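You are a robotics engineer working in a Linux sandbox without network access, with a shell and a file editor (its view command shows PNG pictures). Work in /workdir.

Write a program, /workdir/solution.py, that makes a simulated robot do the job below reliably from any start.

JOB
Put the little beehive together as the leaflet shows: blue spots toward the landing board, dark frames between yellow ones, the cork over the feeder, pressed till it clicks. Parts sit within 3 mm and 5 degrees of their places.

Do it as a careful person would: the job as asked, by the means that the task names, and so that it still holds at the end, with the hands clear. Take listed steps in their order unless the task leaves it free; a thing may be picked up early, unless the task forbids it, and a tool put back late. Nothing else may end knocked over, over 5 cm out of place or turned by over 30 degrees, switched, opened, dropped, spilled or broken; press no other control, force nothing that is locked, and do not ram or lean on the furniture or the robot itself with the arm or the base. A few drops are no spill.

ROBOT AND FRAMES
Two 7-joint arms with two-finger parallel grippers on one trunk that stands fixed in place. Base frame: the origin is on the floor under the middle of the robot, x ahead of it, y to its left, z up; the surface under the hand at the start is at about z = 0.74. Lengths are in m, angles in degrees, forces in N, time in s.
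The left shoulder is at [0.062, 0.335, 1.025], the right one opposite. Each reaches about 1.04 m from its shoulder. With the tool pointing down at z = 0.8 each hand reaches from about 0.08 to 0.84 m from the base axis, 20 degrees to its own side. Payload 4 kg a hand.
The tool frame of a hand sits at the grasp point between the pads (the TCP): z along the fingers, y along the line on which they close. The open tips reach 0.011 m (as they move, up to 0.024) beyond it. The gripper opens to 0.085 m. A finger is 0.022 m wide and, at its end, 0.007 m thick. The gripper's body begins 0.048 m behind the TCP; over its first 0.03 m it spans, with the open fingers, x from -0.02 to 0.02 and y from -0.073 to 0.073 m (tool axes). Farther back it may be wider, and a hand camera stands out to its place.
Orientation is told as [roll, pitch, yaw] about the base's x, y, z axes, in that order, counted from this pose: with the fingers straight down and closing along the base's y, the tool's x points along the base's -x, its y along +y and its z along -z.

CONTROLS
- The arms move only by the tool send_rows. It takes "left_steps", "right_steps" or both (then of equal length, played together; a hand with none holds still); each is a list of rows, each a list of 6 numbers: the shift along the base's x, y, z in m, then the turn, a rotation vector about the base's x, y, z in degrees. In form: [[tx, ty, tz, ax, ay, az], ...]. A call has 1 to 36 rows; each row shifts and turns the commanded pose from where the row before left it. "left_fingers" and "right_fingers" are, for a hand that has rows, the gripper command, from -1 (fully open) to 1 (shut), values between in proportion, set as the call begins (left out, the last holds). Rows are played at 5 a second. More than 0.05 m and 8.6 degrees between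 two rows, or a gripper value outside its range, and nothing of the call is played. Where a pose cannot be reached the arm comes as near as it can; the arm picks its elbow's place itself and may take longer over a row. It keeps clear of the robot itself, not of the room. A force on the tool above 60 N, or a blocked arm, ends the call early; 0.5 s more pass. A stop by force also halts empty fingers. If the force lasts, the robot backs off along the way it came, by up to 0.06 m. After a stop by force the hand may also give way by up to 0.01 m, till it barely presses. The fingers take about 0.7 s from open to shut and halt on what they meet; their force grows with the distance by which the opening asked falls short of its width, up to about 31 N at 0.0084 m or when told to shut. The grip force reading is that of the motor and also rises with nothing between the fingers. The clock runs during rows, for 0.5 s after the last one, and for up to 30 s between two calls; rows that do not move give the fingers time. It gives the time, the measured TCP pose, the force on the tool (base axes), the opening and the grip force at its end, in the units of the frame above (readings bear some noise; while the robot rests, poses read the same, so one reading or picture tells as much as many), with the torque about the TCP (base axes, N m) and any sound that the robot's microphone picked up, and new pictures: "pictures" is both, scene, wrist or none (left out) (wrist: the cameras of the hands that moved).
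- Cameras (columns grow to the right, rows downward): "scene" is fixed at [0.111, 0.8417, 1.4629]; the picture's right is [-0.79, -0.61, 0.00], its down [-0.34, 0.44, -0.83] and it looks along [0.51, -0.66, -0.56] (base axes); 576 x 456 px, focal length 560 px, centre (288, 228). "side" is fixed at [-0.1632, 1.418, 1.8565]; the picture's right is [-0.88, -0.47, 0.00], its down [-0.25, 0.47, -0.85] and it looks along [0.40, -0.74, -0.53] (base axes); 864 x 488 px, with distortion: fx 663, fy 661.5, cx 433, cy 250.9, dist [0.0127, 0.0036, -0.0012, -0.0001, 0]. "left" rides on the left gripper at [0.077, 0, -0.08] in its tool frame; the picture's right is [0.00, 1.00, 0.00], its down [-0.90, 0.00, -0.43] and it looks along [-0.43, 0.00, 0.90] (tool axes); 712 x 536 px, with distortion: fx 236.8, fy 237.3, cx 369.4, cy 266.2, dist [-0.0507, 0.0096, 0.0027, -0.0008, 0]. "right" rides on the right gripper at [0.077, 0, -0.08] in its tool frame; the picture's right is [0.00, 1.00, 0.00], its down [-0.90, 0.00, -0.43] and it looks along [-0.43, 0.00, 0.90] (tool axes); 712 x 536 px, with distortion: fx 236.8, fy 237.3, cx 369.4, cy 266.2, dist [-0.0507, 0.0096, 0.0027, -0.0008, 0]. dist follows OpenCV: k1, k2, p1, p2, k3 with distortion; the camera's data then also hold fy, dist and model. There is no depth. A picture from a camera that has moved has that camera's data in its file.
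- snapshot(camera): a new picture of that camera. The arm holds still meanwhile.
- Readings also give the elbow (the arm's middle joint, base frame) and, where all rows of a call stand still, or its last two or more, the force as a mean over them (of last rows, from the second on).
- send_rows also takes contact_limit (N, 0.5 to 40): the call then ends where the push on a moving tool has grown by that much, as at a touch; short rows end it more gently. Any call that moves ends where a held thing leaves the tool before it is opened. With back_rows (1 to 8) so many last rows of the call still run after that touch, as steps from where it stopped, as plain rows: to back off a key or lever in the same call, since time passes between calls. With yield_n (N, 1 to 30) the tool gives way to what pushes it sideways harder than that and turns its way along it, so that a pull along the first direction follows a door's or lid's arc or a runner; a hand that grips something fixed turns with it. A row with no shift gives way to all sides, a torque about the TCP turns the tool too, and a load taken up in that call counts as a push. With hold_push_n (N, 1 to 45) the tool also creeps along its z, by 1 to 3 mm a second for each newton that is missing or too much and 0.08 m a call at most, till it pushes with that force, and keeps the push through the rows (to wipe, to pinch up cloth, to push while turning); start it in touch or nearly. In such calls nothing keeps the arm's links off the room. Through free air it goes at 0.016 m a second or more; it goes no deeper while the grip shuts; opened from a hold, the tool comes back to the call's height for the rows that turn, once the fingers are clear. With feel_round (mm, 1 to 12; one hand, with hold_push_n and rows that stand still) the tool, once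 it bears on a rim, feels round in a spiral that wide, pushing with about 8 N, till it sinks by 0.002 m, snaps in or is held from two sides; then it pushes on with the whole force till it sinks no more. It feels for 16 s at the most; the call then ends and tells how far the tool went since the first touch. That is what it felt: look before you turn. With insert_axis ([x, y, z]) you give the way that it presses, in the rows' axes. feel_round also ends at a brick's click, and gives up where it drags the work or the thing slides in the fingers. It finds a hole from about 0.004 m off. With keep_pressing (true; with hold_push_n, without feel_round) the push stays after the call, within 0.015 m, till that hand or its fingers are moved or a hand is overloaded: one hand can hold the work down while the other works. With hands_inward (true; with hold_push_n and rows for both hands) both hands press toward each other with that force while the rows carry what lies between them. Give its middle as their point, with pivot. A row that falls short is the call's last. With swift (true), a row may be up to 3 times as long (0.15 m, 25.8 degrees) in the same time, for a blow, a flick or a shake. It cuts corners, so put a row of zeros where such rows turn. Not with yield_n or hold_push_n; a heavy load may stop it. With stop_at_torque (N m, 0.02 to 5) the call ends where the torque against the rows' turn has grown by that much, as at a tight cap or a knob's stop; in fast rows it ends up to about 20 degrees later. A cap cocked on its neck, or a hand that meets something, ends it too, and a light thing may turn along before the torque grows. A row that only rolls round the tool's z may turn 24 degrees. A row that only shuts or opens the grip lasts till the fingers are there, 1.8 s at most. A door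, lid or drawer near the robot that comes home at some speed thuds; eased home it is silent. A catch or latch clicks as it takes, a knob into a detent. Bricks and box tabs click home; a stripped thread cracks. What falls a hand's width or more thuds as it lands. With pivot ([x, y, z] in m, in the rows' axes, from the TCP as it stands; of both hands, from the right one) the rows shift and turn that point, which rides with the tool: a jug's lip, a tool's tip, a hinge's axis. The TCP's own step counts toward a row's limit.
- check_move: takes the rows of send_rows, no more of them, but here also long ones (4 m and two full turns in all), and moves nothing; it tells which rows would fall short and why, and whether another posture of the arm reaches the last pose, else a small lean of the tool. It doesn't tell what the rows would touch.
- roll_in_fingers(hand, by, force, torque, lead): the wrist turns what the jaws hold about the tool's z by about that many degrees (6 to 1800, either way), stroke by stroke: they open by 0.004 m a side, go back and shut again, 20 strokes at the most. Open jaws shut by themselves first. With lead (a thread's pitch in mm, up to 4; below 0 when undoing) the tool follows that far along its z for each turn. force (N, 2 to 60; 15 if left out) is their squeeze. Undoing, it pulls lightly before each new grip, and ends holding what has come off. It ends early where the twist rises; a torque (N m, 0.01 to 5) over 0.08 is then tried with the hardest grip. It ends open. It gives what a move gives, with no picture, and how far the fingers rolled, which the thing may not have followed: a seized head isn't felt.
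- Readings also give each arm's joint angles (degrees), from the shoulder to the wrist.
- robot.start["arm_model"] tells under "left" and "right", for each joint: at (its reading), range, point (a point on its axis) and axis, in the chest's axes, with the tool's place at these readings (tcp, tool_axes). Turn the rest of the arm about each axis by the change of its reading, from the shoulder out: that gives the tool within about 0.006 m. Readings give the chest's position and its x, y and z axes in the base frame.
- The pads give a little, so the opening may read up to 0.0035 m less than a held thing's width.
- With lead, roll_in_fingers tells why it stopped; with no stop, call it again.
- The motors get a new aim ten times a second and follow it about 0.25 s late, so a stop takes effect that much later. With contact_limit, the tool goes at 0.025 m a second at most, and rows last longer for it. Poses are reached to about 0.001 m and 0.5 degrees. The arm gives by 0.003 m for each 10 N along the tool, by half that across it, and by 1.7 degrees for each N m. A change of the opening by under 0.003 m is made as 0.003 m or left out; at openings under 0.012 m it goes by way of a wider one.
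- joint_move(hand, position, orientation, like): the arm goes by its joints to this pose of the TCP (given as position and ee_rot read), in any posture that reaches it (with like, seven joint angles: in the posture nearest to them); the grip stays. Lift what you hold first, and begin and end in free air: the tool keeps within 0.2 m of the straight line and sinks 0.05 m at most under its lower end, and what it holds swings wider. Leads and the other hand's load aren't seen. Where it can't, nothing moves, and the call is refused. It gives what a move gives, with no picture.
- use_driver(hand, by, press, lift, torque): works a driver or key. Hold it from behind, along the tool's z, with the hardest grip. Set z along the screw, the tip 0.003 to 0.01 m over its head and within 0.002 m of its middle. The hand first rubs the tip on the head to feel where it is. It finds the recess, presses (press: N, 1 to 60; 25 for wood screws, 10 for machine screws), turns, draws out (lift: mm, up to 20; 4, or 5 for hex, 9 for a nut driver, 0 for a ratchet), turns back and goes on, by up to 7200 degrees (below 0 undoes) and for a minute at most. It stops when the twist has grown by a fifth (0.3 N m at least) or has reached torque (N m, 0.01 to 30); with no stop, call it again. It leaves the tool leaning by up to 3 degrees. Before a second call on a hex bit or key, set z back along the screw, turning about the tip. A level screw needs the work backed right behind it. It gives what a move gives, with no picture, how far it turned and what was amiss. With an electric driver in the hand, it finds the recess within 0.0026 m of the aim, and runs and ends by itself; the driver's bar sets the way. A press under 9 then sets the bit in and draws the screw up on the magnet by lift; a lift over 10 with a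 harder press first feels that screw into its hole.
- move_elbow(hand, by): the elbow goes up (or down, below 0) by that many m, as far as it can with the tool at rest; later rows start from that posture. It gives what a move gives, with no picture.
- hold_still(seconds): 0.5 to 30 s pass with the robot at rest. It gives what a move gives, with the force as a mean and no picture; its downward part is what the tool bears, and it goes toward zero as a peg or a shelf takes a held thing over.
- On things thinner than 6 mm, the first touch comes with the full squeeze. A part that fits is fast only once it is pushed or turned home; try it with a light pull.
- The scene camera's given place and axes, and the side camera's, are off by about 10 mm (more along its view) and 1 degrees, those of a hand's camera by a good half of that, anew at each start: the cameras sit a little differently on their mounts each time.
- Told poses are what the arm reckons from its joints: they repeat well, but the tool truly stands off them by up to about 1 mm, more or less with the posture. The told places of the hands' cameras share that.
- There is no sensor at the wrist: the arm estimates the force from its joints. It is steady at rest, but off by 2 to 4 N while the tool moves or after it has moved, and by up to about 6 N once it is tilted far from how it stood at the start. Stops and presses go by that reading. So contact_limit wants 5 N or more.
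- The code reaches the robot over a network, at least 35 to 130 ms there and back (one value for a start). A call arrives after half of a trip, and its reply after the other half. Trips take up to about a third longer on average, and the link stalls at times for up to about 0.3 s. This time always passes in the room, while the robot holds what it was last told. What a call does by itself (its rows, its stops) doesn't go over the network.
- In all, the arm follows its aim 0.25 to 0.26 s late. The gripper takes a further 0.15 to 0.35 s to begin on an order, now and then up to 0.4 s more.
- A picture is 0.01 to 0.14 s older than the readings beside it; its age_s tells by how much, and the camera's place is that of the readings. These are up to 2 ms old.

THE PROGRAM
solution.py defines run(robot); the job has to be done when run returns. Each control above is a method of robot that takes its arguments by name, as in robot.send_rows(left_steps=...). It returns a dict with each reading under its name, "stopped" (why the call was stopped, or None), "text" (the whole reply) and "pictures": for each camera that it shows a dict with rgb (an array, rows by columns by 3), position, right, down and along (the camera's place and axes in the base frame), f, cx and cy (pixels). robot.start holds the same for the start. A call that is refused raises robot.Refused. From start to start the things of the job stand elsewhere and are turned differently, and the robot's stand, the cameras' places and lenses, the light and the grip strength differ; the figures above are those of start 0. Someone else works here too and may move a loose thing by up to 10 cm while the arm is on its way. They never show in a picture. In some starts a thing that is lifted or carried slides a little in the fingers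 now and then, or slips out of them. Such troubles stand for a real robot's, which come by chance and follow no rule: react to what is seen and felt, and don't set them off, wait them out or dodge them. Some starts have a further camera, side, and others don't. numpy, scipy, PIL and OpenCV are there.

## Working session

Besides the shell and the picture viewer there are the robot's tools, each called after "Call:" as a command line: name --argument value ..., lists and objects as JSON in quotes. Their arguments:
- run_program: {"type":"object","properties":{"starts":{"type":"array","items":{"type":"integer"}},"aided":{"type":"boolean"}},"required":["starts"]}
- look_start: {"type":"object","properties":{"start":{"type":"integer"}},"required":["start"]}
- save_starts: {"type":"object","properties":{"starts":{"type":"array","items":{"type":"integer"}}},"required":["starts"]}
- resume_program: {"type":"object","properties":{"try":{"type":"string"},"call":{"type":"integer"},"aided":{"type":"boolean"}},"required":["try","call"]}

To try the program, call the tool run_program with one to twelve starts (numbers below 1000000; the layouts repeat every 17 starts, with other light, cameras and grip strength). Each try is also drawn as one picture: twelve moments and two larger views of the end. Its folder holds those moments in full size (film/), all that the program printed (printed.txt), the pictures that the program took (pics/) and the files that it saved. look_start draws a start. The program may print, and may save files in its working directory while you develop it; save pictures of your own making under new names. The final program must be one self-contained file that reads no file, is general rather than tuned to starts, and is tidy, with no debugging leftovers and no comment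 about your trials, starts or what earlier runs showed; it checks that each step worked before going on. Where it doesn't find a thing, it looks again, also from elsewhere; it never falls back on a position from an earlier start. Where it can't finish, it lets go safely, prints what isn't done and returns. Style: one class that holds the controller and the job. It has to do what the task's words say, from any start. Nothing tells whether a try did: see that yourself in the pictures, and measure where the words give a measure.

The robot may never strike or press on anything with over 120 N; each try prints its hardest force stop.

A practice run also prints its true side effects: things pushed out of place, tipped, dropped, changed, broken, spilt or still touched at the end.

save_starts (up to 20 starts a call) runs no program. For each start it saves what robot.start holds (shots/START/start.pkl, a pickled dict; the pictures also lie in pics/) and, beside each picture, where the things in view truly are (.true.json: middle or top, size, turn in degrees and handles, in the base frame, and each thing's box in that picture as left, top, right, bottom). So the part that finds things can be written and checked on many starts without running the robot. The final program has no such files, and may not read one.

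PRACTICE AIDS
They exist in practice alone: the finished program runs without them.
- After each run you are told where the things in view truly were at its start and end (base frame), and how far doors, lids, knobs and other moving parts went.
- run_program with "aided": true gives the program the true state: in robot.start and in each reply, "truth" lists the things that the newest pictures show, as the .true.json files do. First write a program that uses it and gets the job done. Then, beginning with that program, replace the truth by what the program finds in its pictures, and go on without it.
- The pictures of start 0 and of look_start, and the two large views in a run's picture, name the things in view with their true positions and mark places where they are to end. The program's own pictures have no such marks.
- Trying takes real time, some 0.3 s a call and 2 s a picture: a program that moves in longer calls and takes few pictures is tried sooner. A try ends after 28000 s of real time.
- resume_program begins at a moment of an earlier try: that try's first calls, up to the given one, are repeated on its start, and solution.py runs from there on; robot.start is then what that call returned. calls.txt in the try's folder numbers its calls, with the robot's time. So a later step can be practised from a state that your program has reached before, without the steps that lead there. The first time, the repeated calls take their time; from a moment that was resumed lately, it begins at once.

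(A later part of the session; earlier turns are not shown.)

```bash
cd /workdir && ls && wc -l src/*.py && cat src/a_head.py
```

```text
__pycache__
build.sh
dev.py
devrun.py
hive.py
kin.py
kit.py
lay.py
layouts.txt
lg.sh
lib0.py
m1.py
m2.pkl
m2.py
m3.py
m4.py
m5.pkl
m5.py
meas.py
o1.txt
o2.txt
pics
runs
sheet.py
shots
sol_full.py
solution.py
src
start0
t3.py
t4.py
t5.py
t6.py
t7.py
t8.py
t_bias.py
t_col.py
t_col2.py
t_plan.py
t_study.py
t_v.py
  313 src/a_head.py
  403 src/b_vision.py
  153 src/c_move.py
   67 src/d_look.py
  153 src/e_handle.py
   92 src/g_job.py
    4 src/z_tail.py
 1185 total
"""Put the little beehive together with two arms and their hand cameras.

The parts are known as sets of blocks and edges. They are found by colour and
measured by their edges, on the table and in the fingers. Poses are 4 x 4
matrices. A hand's frame has its origin at the TCP and, with the fingers
pointing down, the axes of the base.
"""
from functools import cache
from itertools import product
from types import SimpleNamespace as Record

import cv2
import numpy as np
from scipy.optimize import least_squares
from scipy.spatial.transform import Rotation

MM = 0.001
TABLE_HEIGHT = 0.74
HANDS = ('left', 'right')
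SHOULDERS = {'left': np.array([0.06, 0.335, 1.025]), 'right': np.array([0.06, -0.335, 1.025])}
UPPER_ARM, FOREARM, WRIST_TO_TCP = 0.4208, 0.3144, 0.3095
FULL_OPENING = 0.085
EASY_JOINTS = np.array([(-60, -20, -1, 42, -50, 35, -100), (65, 80, 1, 125, 50, 95, 100)])
JOINT_LIMITS = np.array([(-90, -45, -2, 20, -100, 15, -155), (80, 100, 2, 142, 100, 113, 155)])
STILL = [0.0] * 6
MAP_CORNER, MAP_CELL, MAP_SIZE = np.array([0.1, -0.8]), 0.002, (500, 850)

# Middle and tolerance of log(red / green), log(blue / green) and log(brightness),
# all counted from the colour of the table top.
COLOURS = {
    'table': ((0.00, 0.00, -0.15), (0.05, 0.07, 0.60)),
    'wood': ((0.26, -0.13, -0.15), (0.09, 0.09, 0.35)),
    'cream': ((0.19, -0.28, 0.12), (0.07, 0.15, 0.25)),
    'yellow': ((0.28, -0.60, -0.05), (0.10, 0.35, 0.35)),
    'brown': ((0.29, -0.02, -0.65), (0.15, 0.17, 0.60)),
    'green': ((-0.60, -0.28, -0.70), (0.42, 0.25, 1.40)),
    'metal': ((0.07, 0.13, 0.05), (0.06, 0.07, 0.55)),
    'mesh': ((0.03, 0.17, -0.58), (0.07, 0.07, 0.35)),
    'black': ((0.20, -0.10, -2.20), (0.60, 0.60, 1.20)),
}


def pose_of(x=0.0, y=0.0, z=0.0, roll=0.0, pitch=0.0, yaw=0.0):
    pose = np.eye(4)
    pose[:3, :3] = Rotation.from_euler('xyz', [roll, pitch, yaw], degrees=True).as_matrix()
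    pose[:3, 3] = x, y, z
    return pose


def numbers_of(pose):
    """x, y, z, roll, pitch and yaw: the reverse of pose_of."""
    return np.r_[pose[:3, 3], Rotation.from_matrix(pose[:3, :3]).as_euler('xyz', degrees=True)]


def nudge(step):
    """The pose for a shift and a rotation vector in radians."""
    pose = pose_of(*step[:3])
    pose[:3, :3] = Rotation.from_rotvec(step[3:]).as_matrix()
    return pose


def step_of(pose):
    """The reverse of nudge."""
    return np.r_[pose[:3, 3], Rotation.from_matrix(pose[:3, :3]).as_rotvec()]


def nudged(pose, pivot, step):
    """The pose after a step that is told in the frame of the pivot."""
    return pivot @ nudge(step) @ inverse(pivot) @ pose


def level(pose, height):
    return pose_of(pose[0, 3], pose[1, 3], height, yaw=numbers_of(pose)[5])


def wrapped(degrees):
    return (degrees + 180) % 360 - 180


def shifted(pose, offset):
    moved = pose.copy()
    moved[:3, 3] += offset
    return moved


def raised(pose, height):
    return shifted(pose, [0, 0, height])


def inverse(pose):
    return np.linalg.inv(pose)


def carry(pose, points):
    """Points of a frame, told in the frame that its pose is given in."""
    return points @ pose[:3, :3].T + pose[:3, 3]


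def apart(one, other):
    """Distance in m and angle in degrees between two poses."""
    turn = Rotation.from_matrix(one[:3, :3].T @ other[:3, :3]).magnitude()
    return np.linalg.norm(one[:3, 3] - other[:3, 3]), np.degrees(turn)


def grid(*axes):
    return np.stack(np.meshgrid(*axes, indexing='ij'), -1).reshape(-1, len(axes))


def inside(points, boxes, margin=0.0):
    """For each point and each box (low and high end on each axis): is it within?"""
    points = points[:, None]
    return ((points > boxes[..., 0] - margin) & (points < boxes[..., 1] + margin)).all(-1)


def hidden(points, eye, boxes):
    """Which points have one of the boxes between them and the eye?"""
    way = eye - points
    way = np.where(abs(way) < 1e-9, 1e-9, way)[:, None]
    low = (boxes[..., 0] + 0.4 * MM - points[:, None]) / way
    high = (boxes[..., 1] - 0.4 * MM - points[:, None]) / way
    enter, leave = np.minimum(low, high).max(-1), np.maximum(low, high).min(-1)
    return ((leave > np.maximum(enter, 0)) & (enter < 1)).any(1)


def shell(boxes, spacing):
    """Points all over the faces of the boxes."""
    found = []
    for box in boxes:
        points = grid(*(np.linspace(low, high, int((high - low) / spacing) + 2) for low, high in box))
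        found.append(points[~inside(points, box[None], -1e-6)[:, 0]])
    return np.concatenate(found)


def outline(x0, x1, y0, y1, z):
    return [(x0, y0, z), (x1, y0, z), (x1, y1, z), (x0, y1, z), (x0, y0, z)]


def circle(x, radius, z):
    return [(x + radius * np.cos(a), radius * np.sin(a), z) for a in np.linspace(0, 2 * np.pi, 25)]


def walls(outer_x, outer_y, inner_x, inner_y, z0, z1, colour):
    return [(-outer_x, outer_x, -outer_y, -inner_y, z0, z1, colour),
            (-outer_x, outer_x, inner_y, outer_y, z0, z1, colour),
            (-outer_x, -inner_x, -inner_y, inner_y, z0, z1, colour),
            (inner_x, outer_x, -inner_y, inner_y, z0, z1, colour)]


def shape(blocks, lines, holds=(), turns=(0,)):
    """A part's model from measures in mm.

    blocks: x0, x1, y0, y1, z0, z1 and colour; the first few span the part.
    lines: chains of corners along its sharp edges.
    holds: x, y, height of the finger tips, yaw, width, opening and cost.
    turns: the yaws that leave it looking the same.
    """
    boxes = np.array([block[:6] for block in blocks], float).reshape(-1, 3, 2) * MM
    edges, tangents = [], []
    for line in lines:
        for start, end in zip(np.array(line) * MM, np.array(line[1:]) * MM):
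            length = np.linalg.norm(end - start)
            count = max(1, 20 // len(line), int(length / (3.5 * MM)))
            edges.append(start + np.outer(np.arange(count) + 0.5, end - start) / count)
            tangents += [(end - start) / length] * count
    spots, colours, weights = [], [], []
    for box, block in zip(boxes, blocks):
        if block[6] is None:
            continue
        counts = np.clip((box[:2, 1] - box[:2, 0]) / (7 * MM), 1, 12).astype(int)
        sides = [low + (high - low) * (np.arange(n) + 0.5) / n for (low, high), n in zip(box, counts)]
        top = grid(*sides, [box[2, 1]])
        top = top[~hidden(top, np.array([0, 0, 100.0]), boxes)]
        spots.append(top)
        colours += [block[6]] * len(top)
        weights += [1 / np.sqrt(len(top))] * len(top) if len(top) else []
    (x0, y0), (x1, y1) = boxes[:, :2, 0].min(0) - 5 * MM, boxes[:, :2, 1].max(0) + 5 * MM
    rim = grid(np.linspace(x0, x1, 9), np.linspace(y0, y1, 9), [spots[0][0, 2]])
    rim = rim[np.isin(rim[:, 0], (x0, x1)) | np.isin(rim[:, 1], (y0, y1))]
    return Record(boxes=boxes, rim=rim, edges=np.concatenate(edges), tangents=np.array(tangents),
                  spots=np.concatenate(spots), colours=np.array(colours), weights=np.array(weights) / sum(weights),
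                  shell=shell(boxes, 12 * MM), holds=holds, turns=turns)


def insert(half, colour, tab_colour, lower, openings=()):
    """A thing that hangs by the ends of its top bar; z counts from the bar's underside."""
    thick, wide, depth = lower
    ends = [[(-x, side * y, z), (x, side * y, z)]
            for x, y, z in ((2, 57, 8.5), (2, 15.7, 22), (thick - 0.5, wide, -depth)) for side in (-1, 1)]
    return shape([(-half, half, -57, 57, 0, 8.5, colour), (-4, 4, -16, 16, 8.5, 22, tab_colour),
                  (-thick, thick, -wide, wide, -depth, 0, None)],
                 [outline(-half, half, -57, 57, 8.5), outline(-3.9, 3.9, -15.7, 15.7, 22), *ends, *openings],
                 [(0, 0, 10, 90, 8, 26, 0), (0, 0, 10, 90, 8, 16, 2)], (0, 180))


SHAPES = {
    'floor': shape(
        [(-111, 111, -70, 70, 0, 27, 'wood'), (-92, 92, -51, 51, 27, 32, 'wood'),
         (-75, 75, -38, 38, 30, 32.5, 'mesh'), (-148, -111, -45, 45, 21, 27, 'cream')],
        [outline(-111, 111, -70, 70, 27), outline(-74.8, 74.8, -37.8, 37.8, 32.5),
         [(-111, -45, 27), (-148, -45, 27), (-148, 45, 27), (-111, 45, 27)]]),
    'slide': shape(
        [(-75, 75, -70, 56, 0, 6.5, 'metal'), (-82, 82, -78, -70, 0, 18, 'wood'),
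         (-7, 7, -104, -78, 0, 23.5, 'brown')],
        [[(-75, -64, 6.5), (-75, 48, 6.5)], [(75, -64, 6.5), (75, 48, 6.5)], [(-66, 56, 6.5), (66, 56, 6.5)],
         outline(-81.8, 81.8, -77.9, -70.2, 17.8), outline(-6.5, 6.5, -103.5, -78.5, 23.5)],
        [(0, -92.5, 4, 90, 14, 36, 0)]),
    'body': shape(
        walls(105, 64, 93, 58, 0, 103, 'cream')
        + [(-93, 93, -58, -52, 0, 74, None), (-93, 93, 52, 58, 0, 74, None)],
        [outline(-104.9, 104.9, -63.9, 63.9, 103), outline(-93.1, 93.1, -58.1, 58.1, 103)],
        [(0, y, 85, 0, 6, 30, 0) for y in (-61, 61)] + [(x, 0, 74, 90, 12, 36, 1) for x in (-99, 99)]),
    'rack': shape(
        walls(148, 64, 136, 52, 0, 76, 'wood'),
        [outline(-147.8, 147.8, -63.9, 63.9, 76), outline(-136.1, 136.1, -52.2, 52.2, 76)], turns=(0, 180)),
    'feeder': insert(16, 'green', 'green', (14, 48, 66), [outline(-13, 13, y, y + 27.6, 8.5) for y in (18, -45.6)]),
    'excluder': insert(5, 'metal', 'metal', (2, 50.5, 66)),
    'honey frame': insert(10, 'yellow', 'wood', (9, 46, 68)),
    'brood frame': insert(10, 'brown', 'wood', (9, 46, 68)),
    'cover': shape(
        [(-105, 105, -64, 64, 6, 14, 'wood'), (-92, 92, -57, 57, 0, 6, None),
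         (-44, 24, -8, 8, 14, 30, 'brown'), (64, 80, -8, 8, 12, 14.5, 'black')],
        [outline(-105, 105, -64, 64, 14), circle(72, 12, 14), outline(-44, 23.7, -7.5, 7.5, 30)],
        [(0, 0, 16, 0, 16, 40, 0), (-10, 0, 16, 90, 68, 85, 3)]),
    'cork': shape(
        [(-13.5, 13.5, -7, 7, 10, 23.5, 'wood'), (-7, 7, -13.5, 13.5, 10, 23.5, 'wood'),
         (-8, 8, -8, 8, 0, 10, None)],
        [circle(0, 14.7, 23.5)],
        [(0, 0, 12.5, yaw, 30, 50, 0) for yaw in range(0, 180, 30)], tuple(range(0, 360, 30))),
    'roof': shape(
        [(-113.5, 113.5, -72.5, 72.5, 0, 36, None), (-118, 118, -78, 78, 36, 38, None),
         (-118, 118, -60, 60, 38, 43, 'metal'), (-118, 118, -40, 40, 43, 49, 'metal'),
         (-118, 118, -22, 22, 49, 54.5, None), (-116, 116, -9, 9, 54.5, 75, 'brown')],
        [[(-118, -10, 58), (-118, -78.2, 37.6), (118, -78.2, 37.6), (118, -10, 58)],
         [(-118, 10, 58), (-118, 78.2, 37.6), (118, 78.2, 37.6), (118, 10, 58)],
         outline(-115.4, 115.4, -7.6, 7.6, 75)],
        [(0, 0, 61, 0, 18, 42, 0)], (0, 180)),
}


def tip_depth(gap):
    """How far the finger tips reach beyond the TCP."""
    return 0.024 - 0.013 * ((gap - 0.013) / 0.072) ** 2


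def hand_boxes(gap):
    """The gripper at an opening; the last three are the wrist and what it carries."""
    half, tip = gap / 2 / MM, -tip_depth(gap) / MM
    knuckle = 53 + half / 2
    side = [(-11, 11, half, half + 7.5, tip, tip + 14), (-11, 11, half, half + 10, tip + 14, tip + 37),
            (-15, 15, half, half + 22, tip + 27, tip + 50),
            (-20, 20, half, (half + 22 + knuckle) / 2, tip + 40, 50), (-20, 20, 0, knuckle, 40, 80)]
    other_side = [(x0, x1, -y1, -y0, z0, z1) for x0, x1, y0, y1, z0, z1 in side]
    wrist = [(-38, 54, -40, 40, 70, 130), (-46, 46, -46, 46, 130, 300), (-90, -38, -24, 24, 72, 130)]
    return np.array(side + other_side + wrist, float).reshape(-1, 3, 2) * MM


def posture(hand, poses):
    """The arm's joint angles for each pose, with the elbow straight above the line from shoulder to wrist."""
    poses = np.reshape(poses, (-1, 4, 4))
    side = 1 if hand == 'left' else -1
    reach = poses[:, :3, 3] + WRIST_TO_TCP * poses[:, :3, 2] - SHOULDERS[hand]
    heading = np.arctan2(reach[:, 1], reach[:, 0])
    bend = ((reach ** 2).sum(1) - UPPER_ARM ** 2 - FOREARM ** 2) / (2 * UPPER_ARM * FOREARM)
    elbow = np.arccos(np.clip(bend, -1, 1))
    shoulder = (np.arctan2(np.hypot(reach[:, 0], reach[:, 1]), reach[:, 2])
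                - np.arctan2(FOREARM * np.sin(elbow), UPPER_ARM + FOREARM * np.cos(elbow)))
    forearm = Rotation.from_euler('ZY', np.c_[heading, shoulder + elbow]).inv().as_matrix()
    wrist = forearm @ poses[:, :3, :3] * [1, -1, -1]
    return np.degrees(np.c_[-side * heading, shoulder, 0 * heading, elbow,
                            side * np.arctan2(wrist[:, 1, 2], wrist[:, 0, 2]), np.arccos(wrist[:, 2, 2]),
                            side * np.arctan2(wrist[:, 2, 1], -wrist[:, 2, 0])])


def strain(hand, poses):
    """0 for poses that the arm takes with ease, more near its limits and infinite beyond them."""
    joints = posture(hand, poses)
    over = np.maximum((EASY_JOINTS[0] - joints) / (EASY_JOINTS[0] - JOINT_LIMITS[0]),
                      (joints - EASY_JOINTS[1]) / (JOINT_LIMITS[1] - EASY_JOINTS[1])).clip(0)
    return np.where(over.max(1) < 1, 6 * (over ** 2).sum(1), np.inf)


def between(start, end, stride):
    """Poses from one set of six numbers to another, at most a stride apart and easing in and out."""
    change = end - start
    count = int(np.ceil(max(np.linalg.norm(change[:3]) / stride, np.linalg.norm(change[3:]) / (180 * stride))))
    shares = np.r_[(np.arange(count) + 0.5) / max(count, 1), 1] if count > 1 else [1]
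    return [pose_of(*(start + share * change)) for share in shares]


def cells(points):
    """Row and column in the map of the table."""
    found = np.round((points[..., :2] - MAP_CORNER) / MAP_CELL).astype(int).clip(0, np.array(MAP_SIZE) - 1)
    return found[..., 0], found[..., 1]


def project(picture, points):
    """Pixels of points given in the base frame, and which of them are in the picture."""
    local = (points - picture.eye[:3, 3]) @ picture.eye[:3, :3]
    x, y = local[:, :2].T / np.maximum(local[:, 2], MM)
    lens = picture.lens
    k1, k2, p1, p2 = lens['dist'][:4]
    square = np.minimum(x * x + y * y, 6)
    scale = 1 + k1 * square + k2 * square ** 2
    u = lens['f'] * (x * scale + 2 * p1 * x * y + p2 * (square + 2 * x * x)) + lens['cx']
    v = lens['fy'] * (y * scale + p1 * (square + 2 * y * y) + 2 * p2 * x * y) + lens['cy']
    rows, columns = lens['rgb'].shape[:2]
    within = (local[:, 2] > 0.02) & (square < 3.6) & (u > 6) & (u < columns - 7) & (v > 6) & (v < rows - 7)
    return np.c_[u, v], within


def sample(image, pixels):
    pixels = pixels.astype(np.float32)
    return cv2.remap(image, pixels[..., 0], pixels[..., 1], cv2.INTER_LINEAR)
```

```bash
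cd /workdir && cat src/b_vision.py
```

```text
def tints(rgb):
    """log(red / green), log(blue / green) and log(brightness) of each pixel."""
    red, green, blue = np.log(cv2.GaussianBlur(rgb.astype(np.float32), (0, 0), 0.7) + 4).transpose(2, 0, 1)
    return np.dstack([red - green, blue - green, green])


def shape_of(name):
    return SHAPES[name.rstrip(' 12')]


def nearest_turn(name, pose, other):
    """Of the poses in which a part looks the same, the one nearest to another."""
    turns = (0, 180) if name == 'body' else shape_of(name).turns
    return min((pose @ pose_of(yaw=turn) for turn in turns), key=lambda turned: apart(turned, other)[1])


def spread(*values):
    """Three lengths in mm and three angles in degrees, as m and radians."""
    return np.r_[np.array(values[:3]) * MM, np.radians(values[3:])]


# How far a part may be off: the moves that are tried through, how many of them are followed up,
# and what is left to the fit.
RESTING = Record(moves=spread(7, 7, 0, 0, 0, 4), starts=3, slack=spread(5, 5, 0.3, 0.05, 0.05, 3))
SOUGHT = Record(moves=spread(13, 13, 0, 0, 0, 5), starts=1, slack=RESTING.slack)
UNSURE = Record(moves=spread(14, 14, 8, 0, 0, 5), starts=1, slack=spread(8, 8, 6, 1.5, 1.5, 4))
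SEATED = Record(moves=spread(6, 6, 5, 0, 0, 3), starts=4, slack=spread(5, 5, 4, 1.5, 1.5, 3))
GRIPPED = Record(moves=spread(6, 0, 6, 0, 4, 0), starts=12, slack=spread(3, 0.5, 2, 0.7, 1.5, 0.7))

LOOSE_PARTS = ('floor', 'roof', 'slide', 'body', 'cover', 'cork')
INSERTS = ('feeder', 'excluder', 'honey frame 1', 'honey frame 2', 'brood frame 1', 'brood frame 2')
RAIL_HEIGHT = 76 * MM
BLUE_SPOTS = np.array([(-105, 0, 48), (-72, 64, 48), (-72, -64, 48)]) * MM

# Views over each hand's half of the table: x, y outward from the middle, z, pitch and turn of the wrist.
SURVEY_VIEWS = ((0.48, 0.30, 1.00, -15, -100), (0.52, 0.12, 1.00, 20, -100), (0.54, 0.22, 1.05, 15, 0),
                (0.48, 0.12, 0.98, -15, 100), (0.52, 0.32, 1.00, 20, 100))

# The leaflet: each part, what it goes on or into, its place there, and from where it comes in (mm).
STEPS = [Record(name=name, base=base, place=pose_of(*np.array(place) * MM), entry=np.array(entry) * MM)
         for name, base, place, entry in (
             ('slide', 'floor', (0, 0, 5), (0, -134, 2.5)),
             ('body', 'floor', (0, 0, 27), (0, 0, 14)),
             ('feeder', 'body', (72, 0, 74), (0, 0, 104)),
             ('excluder', 'body', (44.5, 0, 74), (0, 0, 104)),
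             ('honey frame 1', 'body', (-74, 0, 74), (0, 0, 106)),
             ('honey frame 2', 'body', (22, 0, 74), (0, 0, 106)),
             ('brood frame 1', 'body', (-42, 0, 74), (0, 0, 106)),
             ('brood frame 2', 'body', (-10, 0, 74), (0, 0, 106)),
             ('cover', 'body', (0, 0, 97), (0, 0, 14)),
             ('cork', 'cover', (72, 0, 4), (0, 0, 20)),
             ('roof', 'cover', (0, 0, -4), (0, 0, 44)))]
LEANS = (0, -14, 14, -27, 27, -40, 40)
BERTH = 12 * MM
HOVER = 35 * MM
PLAY = 7 * MM


@cache
def grips_of(name):
    """The ways to hold a part, each with the hand's pose and its bulk in the part's frame."""
    model, grips = shape_of(name), []
    for (x, y, tip, yaw, width, opening, cost), flip, lean in product(model.holds, (0, 180), LEANS):
        at = pose_of(x * MM, y * MM, (tip + 11 * abs(np.sin(np.radians(lean)))) * MM, 0, lean, yaw + flip)
        at = at @ pose_of(z=tip_depth(width * MM))
        wide, narrow = (carry(at, shell(hand_boxes(gap), 9 * MM)) for gap in (opening * MM, width * MM + PLAY))
        if not inside(narrow, model.boxes, 0.5 * MM).any():
            grips.append(Record(at=at, width=width * MM, opening=opening * MM, wide=wide, narrow=narrow,
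                                cost=cost + (lean / 22) ** 2))
    return grips


class Dropped(RuntimeError):
    pass


class HiveBuilder:
    """The controller and the job."""

    def __init__(self, robot):
        self.robot = robot
        self.reading = robot.start
        self.table = TABLE_HEIGHT
        self.bare_table = np.ones(MAP_SIZE, bool)
        self.poses = {}
        self.hive = ['floor']
        self.load = None
        self.rack_places = []
        self.aims = {hand: self.hand_pose(hand) for hand in HANDS}
        self.mounts, self.table_tints = {}, {}
        for hand in HANDS:
            lens = robot.start['pictures'][hand]
            eye = pose_of(*lens['position'])
            eye[:3, :3] = Rotation.from_matrix(np.array([lens['right'], lens['down'], lens['along']]).T).as_matrix()
            self.mounts[hand] = inverse(self.hand_pose(hand)) @ eye
            self.table_tints[hand] = self.table_tint(self.picture_from(hand, lens))

    # Pictures

    def picture_from(self, hand, lens):
        at = self.hand_pose(hand)
        return Record(hand=hand, at=at, eye=at @ self.mounts[hand], gap=self.gap(hand), lens=lens, colours={},
                      image=cv2.GaussianBlur(lens['rgb'].astype(np.float32), (0, 0), 0.6), tints=tints(lens['rgb']))

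    def photograph(self, hand):
        return self.picture_from(hand, self.robot.snapshot(camera=hand)['pictures'][hand])

    def in_view(self, picture, points, poses):
        """Which points are in the picture, with neither the gripper nor one of the given parts in front?"""
        seen = project(picture, points)[1]
        screens = [(picture.at, hand_boxes(picture.gap)[:-3] + [-2 * MM, 2 * MM])]
        for pose, boxes in screens + [(pose, shape_of(name).boxes) for name, pose in poses.items()]:
            back = inverse(pose)
            seen[seen] = ~hidden(carry(back, points[seen]), carry(back, picture.eye[:3, 3]), boxes)
        return seen

    def table_tint(self, picture):
        """The commonest colour on the table in front of the robot."""
        points = grid(np.arange(0.35, 0.85, 0.005), np.arange(-0.4, 0.5, 0.005), [self.table])
        pixels = project(picture, points[self.in_view(picture, points, {})])[0]
        found = sample(picture.tints, pixels[None])[0]
        found = found[(found[:, 2] > np.percentile(found[:, 2], 25)) & (found[:, 0] < 0.1)]
        tries = found[::max(1, len(found) // 300)]
        alike = (abs(found[None] - tries[:, None]) < [0.03, 0.04, 0.25]).all(-1)
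        return np.median(found[alike[alike.sum(1).argmax()]], axis=0)

    def likeness(self, picture, colour):
        """From 0 to 1, how well each pixel fits a colour."""
        if colour not in picture.colours:
            middle, tolerance = COLOURS[colour]
            off = (((picture.tints - self.table_tints[picture.hand] - middle) / tolerance) ** 2).sum(-1)
            picture.colours[colour] = (1 / (1 + (off / 1.6) ** 3)).astype(np.float32)
        return picture.colours[colour]

    def colour_match(self, picture, name, pose):
        model = shape_of(name)
        points = carry(pose, model.spots)
        seen = self.in_view(picture, points, {**self.poses, name: pose})
        if not seen.any():
            return 0.0
        pixels = np.round(project(picture, points[seen])[0]).astype(int)
        fits = [self.likeness(picture, colour)[v, u] for colour, (u, v) in zip(model.colours[seen], pixels)]
        return np.average(fits, weights=model.weights[seen])

    def colour_guesses(self, picture, name, around, radii):
        """The likeliest upright poses of a part in a region, by the colours of its top faces."""
        model, cell = shape_of(name), 3.5 * MM
        yaws = np.arange(0, 360 // len(model.turns), 5)
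        spots = np.r_[model.spots, model.rim]
        colours = [*model.colours] + [model.colours[0]] * len(model.rim)
        weights = np.r_[model.weights, [-0.4 / len(model.rim)] * len(model.rim)].astype(np.float32)
        border = int(np.hypot(*spots[:, :2].T).max() / cell) + 2
        xs, ys = (middle + cell * np.arange(-int(radius / cell) - border, int(radius / cell) + border + 1)
                  for middle, radius in zip(around, radii))
        covered = np.zeros(picture.image.shape[:2], np.uint8)
        for box in hand_boxes(picture.gap)[:-3]:
            pixels, within = project(picture, carry(picture.at, shell(box[None], 0.01)))
            if within.any():
                cv2.fillConvexPoly(covered, cv2.convexHull(pixels[within].astype(np.int32)), 1)
        layers = {}
        for height, colour in set(zip(spots[:, 2], colours)):
            pixels, within = project(picture, grid(xs, ys, [around[2] + height]))
            layer = sample(np.where(covered, np.float32(0.3), self.likeness(picture, colour)),
                           pixels.reshape(len(xs), len(ys), 2))
            layers[height, colour] = np.where(within.reshape(layer.shape), layer, np.float32(0.3))
        rows, columns = len(xs) - 2 * border, len(ys) - 2 * border
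        scores = np.zeros((len(yaws), rows, columns), np.float32)
        for score, yaw in zip(scores, yaws):
            corners = np.round(carry(pose_of(yaw=yaw), spots)[:, :2] / cell).astype(int) + border
            for (i, j), height, colour, weight in zip(corners, spots[:, 2], colours, weights):
                score += weight * layers[height, colour][i:i + rows, j:j + columns]
        guesses = []
        while len(guesses) < 4 and scores.max() > 0.3:
            k, i, j = np.unravel_index(scores.argmax(), scores.shape)
            guesses.append(pose_of(xs[i + border], ys[j + border], around[2], yaw=yaws[k]))
            similar = abs(wrapped((yaws - yaws[k]) * len(model.turns))) <= 15 * len(model.turns)
            scores[similar, max(i - 3, 0):i + 4, max(j - 3, 0):j + 4] = 0
        return guesses

    # Edges

    def edge_profiles(self, picture, name, pose, pivot, reach):
        """The picture's contrast across those edges of a part that can be seen, up to reach pixels to each side."""
        model = shape_of(name)
        points = carry(pose, model.edges)
        seen = self.in_view(picture, points, {**self.poses, name: pose})
        if seen.sum() < 8:
            return None
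        points = points[seen]
        pixels = project(picture, points)[0]
        slopes = np.stack([project(picture, points + step)[0] - pixels for step in np.eye(3) * 1e-4], -1) / 1e-4
        along = np.einsum('nij,nj->ni', slopes, model.tangents[seen] @ pose[:3, :3].T)
        along /= np.linalg.norm(along, axis=1, keepdims=True)
        across = np.c_[along[:, 1], -along[:, 0]]
        slopes = np.einsum('ni,nij->nj', across, slopes)
        levers = np.c_[slopes @ pivot[:3, :3], np.cross(points - pivot[:3, 3], slopes) @ pivot[:3, :3]]
        offsets = np.arange(-2 * reach - 3, 2 * reach + 4) / 2
        line = pixels[:, None] + offsets[:, None] * across[:, None]
        strip = sum(sample(picture.image, line + side * along[:, None]) for side in (-1.5, -0.5, 0.5, 1.5)) / 4
        contrast = np.linalg.norm(strip[:, 2:] - strip[:, :-2], axis=2) / np.exp(self.table_tints[picture.hand][2])
        peaks = (contrast[:, 1:-1] >= contrast[:, :-2]) & (contrast[:, 1:-1] > contrast[:, 2:])
        return Record(seen=seen, pixels=pixels, levers=levers, contrast=contrast, offsets=offsets[2:-2],
                      strength=peaks * np.clip(contrast[:, 1:-1] / 0.15 - 0.15, 0, 1))

    def vote(self, picture, name, pose, pivot, doubt):
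        """The steps, within a doubt, after which most edges of a part meet edges of the picture."""
        probe = self.edge_profiles(picture, name, pose, pivot, 1)
        if probe is None:
            return []
        effect = probe.levers * doubt.moves
        sizes = np.percentile(abs(effect), 75, axis=0)
        counts = np.minimum(np.ceil(sizes / 1.2), 9).astype(int)
        tries = grid(*(np.arange(-count, count + 1) / max(count, 1) for count in counts))
        reach = int(min(abs(effect).sum(1).max(), 60)) + 1
        strength = self.edge_profiles(picture, name, pose, pivot, reach).strength
        blur = max(1.2, 1.1 * (sizes / np.maximum(counts, 1)).max())
        support = cv2.GaussianBlur(strength, (2 * int(3 * blur) + 1, 1), blur) * np.sqrt(2 * np.pi) * blur
        thinned = np.arange(0, len(effect), 1 + len(effect) // 200)
        shifts = (tries @ effect[thinned].T).astype(np.float32)
        columns = np.clip((2 * (shifts + reach) + 1.5).astype(int), 0, support.shape[1] - 1)
        scores = np.minimum(support, 1)[thinned, columns].mean(1) - 0.01 * (tries ** 2).sum(1)
        steps = []
        for _ in range(doubt.starts):
            steps.append(tries[scores.argmax()] * doubt.moves)
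            scores[((shifts - shifts[scores.argmax()]) ** 2).mean(1) < blur ** 2] = -1
        return steps

    def edge_matches(self, picture, name, pose, pivot, reach):
        """The nearest edge of the picture for each edge point: how far off it is, and whether there is one."""
        edges = self.edge_profiles(picture, name, pose, pivot, reach)
        if edges is not None:
            score = edges.strength * np.exp(-(edges.offsets / reach) ** 2)
            best = score.argmax(1)
            before, peak, after = (edges.contrast[np.arange(len(score)), best + k] for k in range(3))
            edges.errors = edges.offsets[best] + 0.25 * (before - after) / np.minimum(before - 2 * peak + after, -1e-6)
            edges.found = score.max(1) > 0.02
        return edges

    def refine(self, picture, name, start, pivot, slack):
        """Fit a part's edges to the nearest ones of a picture, and grade from 0 to 1 how well they meet."""
        total = np.zeros(6)
        for reach in (3, 2, 2):
            edges = self.edge_matches(picture, name, nudged(start, pivot, total), pivot, reach)
            if edges is None:
                return Record(pose=start, grade=0.0, seen=0.0)
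            step = np.zeros(6)
            for _ in range(4):
                weights = edges.found / (1 + ((edges.errors - edges.levers @ step) / (0.25 * reach)) ** 2)
                knowledge = edges.levers.T @ (edges.levers * weights[:, None]) + np.diag(slack ** -2)
                step = np.linalg.solve(knowledge, edges.levers.T @ (weights * edges.errors) - total / slack ** 2)
            total += step
        allowed = np.maximum(0.8, 0.5 * MM * np.linalg.norm(edges.levers[:, :3], axis=1))
        met = edges.found & (abs(edges.errors - edges.levers @ step) < allowed)
        lengthwise = abs(shape_of(name).tangents[edges.seen, 0]) > 0.7
        weakest = min(met[group].mean() if group.sum() >= 3 else 0 for group in (lengthwise, ~lengthwise))
        return Record(pose=nudged(start, pivot, total), grade=(weakest + met.mean()) / 2, seen=edges.seen.mean(),
                      covariance=inverse(knowledge))

    def measure(self, picture, name, guess, doubt, pivot=None):
        """The best fit of a part near a guess. The doubt is told in the frame of the pivot, or else of the part."""
        pivot = guess if pivot is None else pivot
        steps = [np.zeros(6)] + self.vote(picture, name, guess, pivot, doubt)
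        fits = [self.refine(picture, name, nudged(guess, pivot, step), pivot, doubt.slack) for step in steps]
        return max(fits, key=lambda fit: fit.grade - np.dot(apart(fit.pose, guess), (0.01 / MM, 0.015)) / 2)

    def search(self, picture, name, around, radii, doubt):
        """Measurements of a part at its likeliest places in a region, the best first."""
        fits = [self.measure(picture, name, guess, doubt) for guess in self.colour_guesses(picture, name, around, radii)]
        for fit in fits:
            fit.grade *= min(1, self.colour_match(picture, name, fit.pose) / 0.6)
        twins = [pose for other, pose in self.poses.items() if other != name and shape_of(other) is shape_of(name)]
        found = []
        for fit in sorted(fits, key=lambda fit: -fit.grade * fit.seen ** 0.3):
            if fit.grade > 0.6 and fit.seen > 0.35 and all(apart(fit.pose, twin)[0] > 0.02 for twin in twins):
                found.append(fit)
                twins.append(fit.pose)
        return found

    # The survey

    def survey_pictures(self, hand):
        """Take pictures of a hand's half of the table from several sides."""
        side = 1 if hand == 'left' else -1
        pictures = []
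        for x, y, z, pitch, twist in SURVEY_VIEWS:
            heading = np.degrees(np.arctan2(side * y - SHOULDERS[hand][1], x - SHOULDERS[hand][0]))
            self.go(hand, pose_of(x, side * y, z, 0, pitch, heading + 180 + twist), FULL_OPENING)
            pictures.append(self.photograph(hand))
        return pictures

    def agree(self, name, fits, height):
        """Set a part's pose to that of its measurements which the others bear out best, if any do."""
        def support(fit):
            offs = [apart(fit.pose, nearest_turn(name, other.pose, fit.pose)) for other in fits]
            return [(other.grade - 0.6) * other.seen / (1 + distance / (4 * MM) + angle / 3)
                    for other, (distance, angle) in zip(fits, offs) if distance < 0.03 and angle < 8]

        fits = [fit for fit in fits if fit.grade > 0.6 and fit.seen > 0.35]
        best = max(fits, key=lambda fit: sum(support(fit)), default=None)
        if best and len(support(best)) >= 2:
            self.poses[name] = level(best.pose, height)

    def find(self, pictures, names, around, radii, doubt):
        for name in names:
            if name not in self.poses:
                fits = [fit for picture in pictures for fit in self.search(picture, name, around, radii, doubt)[:2]]
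                self.agree(name, fits, around[2])

    def calibrate(self, pictures):
        """Find how the cameras truly sit on the hands, from parts seen from several sides."""
        names = [name for name in self.poses if name != 'cork' and name not in INSERTS]
        sightings = []
        for picture in pictures:
            for number, name in enumerate(names):
                fit = self.measure(picture, name, self.poses[name], UNSURE)
                if fit.grade > 0.7 and fit.seen > 0.4:
                    covariance = fit.covariance + np.diag(spread(0.3, 0.3, 0.3, 0.08, 0.08, 0.08) ** 2)
                    sightings.append((picture, number, inverse(picture.eye) @ fit.pose,
                                      inverse(np.linalg.cholesky(covariance))))

        def unpack(values):
            mounts = {hand: self.mounts[hand] @ nudge(values[6 * k:6 * k + 6]) for k, hand in enumerate(HANDS)}
            steps = values[13:].reshape(-1, 3)
            return mounts, [self.poses[name] @ nudge([x, y, values[12], 0, 0, turn])
                            for name, (x, y, turn) in zip(names, steps)]

        def misfit(values):
            mounts, poses = unpack(values)
            errors = [weight @ step_of(inverse(poses[number]) @ picture.at @ mounts[picture.hand] @ seen)
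                      for picture, number, seen, weight in sightings]
            table_error = (self.table + values[12] - TABLE_HEIGHT) / (1.5 * MM)
            return np.r_[np.ravel(errors), values[:12] / np.tile(spread(10, 10, 10, 1, 1, 1), 2), table_error]

        values = least_squares(misfit, np.zeros(13 + 3 * len(names)), loss='soft_l1', x_scale=MM).x
        values = least_squares(misfit, values, loss='cauchy', f_scale=1.5, x_scale=MM).x
        self.mounts, poses = unpack(values)
        self.poses.update(zip(names, poses))
        self.table += values[12]
        for picture in pictures:
            picture.eye = picture.at @ self.mounts[picture.hand]

    def blue_end(self, picture, pose):
        """Above 0 where a picture shows the body's blue spots at the front of this pose, below 0 at its back."""
        evidence = 0
        for sign, turned in ((1, pose), (-1, pose @ pose_of(yaw=180))):
            points = carry(turned, BLUE_SPOTS)
            seen = self.in_view(picture, points, {**self.poses, 'body': turned})
            pixels = project(picture, points)[0]
            tall = np.linalg.norm(project(picture, points + [0, 0, 0.012])[0] - pixels, axis=1) > 2.5
            found = sample(picture.tints, pixels[None])[0] - self.table_tints[picture.hand]
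            evidence += sign * np.clip(3 * (found[:, 1] - found[:, 0]), -1, 1)[seen & tall].sum()
        return evidence

    def map_table(self, pictures):
        """Mark where the bare table top was seen, or a part stands on it."""
        points = grid(*(corner + MAP_CELL * np.arange(size) for corner, size in zip(MAP_CORNER, MAP_SIZE)), [self.table])
        votes = np.zeros(MAP_SIZE)
        for picture in pictures:
            pixels, within = project(picture, points)
            alike = sample(self.likeness(picture, 'table'), pixels.reshape(*MAP_SIZE, 2))
            votes += within.reshape(MAP_SIZE) & (alike > 0.6)
        known = ((votes >= 2) | (self.part_heights(self.poses) > 0)).astype(np.uint8)
        for operation, size in ((cv2.MORPH_OPEN, 3), (cv2.MORPH_CLOSE, 21)):
            known = cv2.morphologyEx(known, operation, np.ones((size, size), np.uint8))
        patches = cv2.connectedComponents(known)[1]
        self.bare_table = patches == patches[cells(self.poses['floor'][:3, 3])]

    def study(self, pictures):
        """Find the parts and calibrate the cameras. Returns the names of what is missing."""
        middle, radii = np.array([0.58, 0.05, self.table]), (0.34, 0.7)
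        self.find(pictures, LOOSE_PARTS[:-1], middle, radii, UNSURE)
        if 'floor' not in self.poses:
            return ['floor']
        self.calibrate(pictures)
        self.calibrate(pictures)
        middle[2] = self.table
        self.find(pictures, ['feeder'], middle + [0, 0, RAIL_HEIGHT], radii, SOUGHT)
        if 'feeder' in self.poses:
            self.find(pictures, INSERTS, self.poses['feeder'][:3, 3], (0.22, 0.22), SOUGHT)
        if 'rack' not in self.poses and all(name in self.poses for name in INSERTS):
            rack = self.poses['feeder'] @ pose_of(z=-RAIL_HEIGHT)
            rack[:2, 3] = np.mean([self.poses[name][:2, 3] for name in INSERTS], axis=0)
            self.rack_places = [self.poses[name] for name in INSERTS]
            self.agree('rack', [self.measure(picture, 'rack', rack, RESTING) for picture in pictures], self.table)
        self.find(pictures, LOOSE_PARTS, middle, radii, SOUGHT)
        if 'body' in self.poses:
            evidence = sum(self.blue_end(picture, self.poses['body']) for picture in pictures)
            self.poses['body'] = self.poses['body'] @ pose_of(yaw=180 * (evidence < 0))
            if abs(evidence) < 1.5:
                del self.poses['body']
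        self.map_table(pictures)
        return [name for name in ('rack',) + LOOSE_PARTS + INSERTS if name not in self.poses]

    def survey(self):
        for hand in HANDS:
            self.park(hand, afresh=True)
        for _ in range(3):
            missing = self.study(self.survey_pictures('right') + self.survey_pictures('left'))
            if not missing:
                return
        raise RuntimeError('not found: ' + ', '.join(missing))
```

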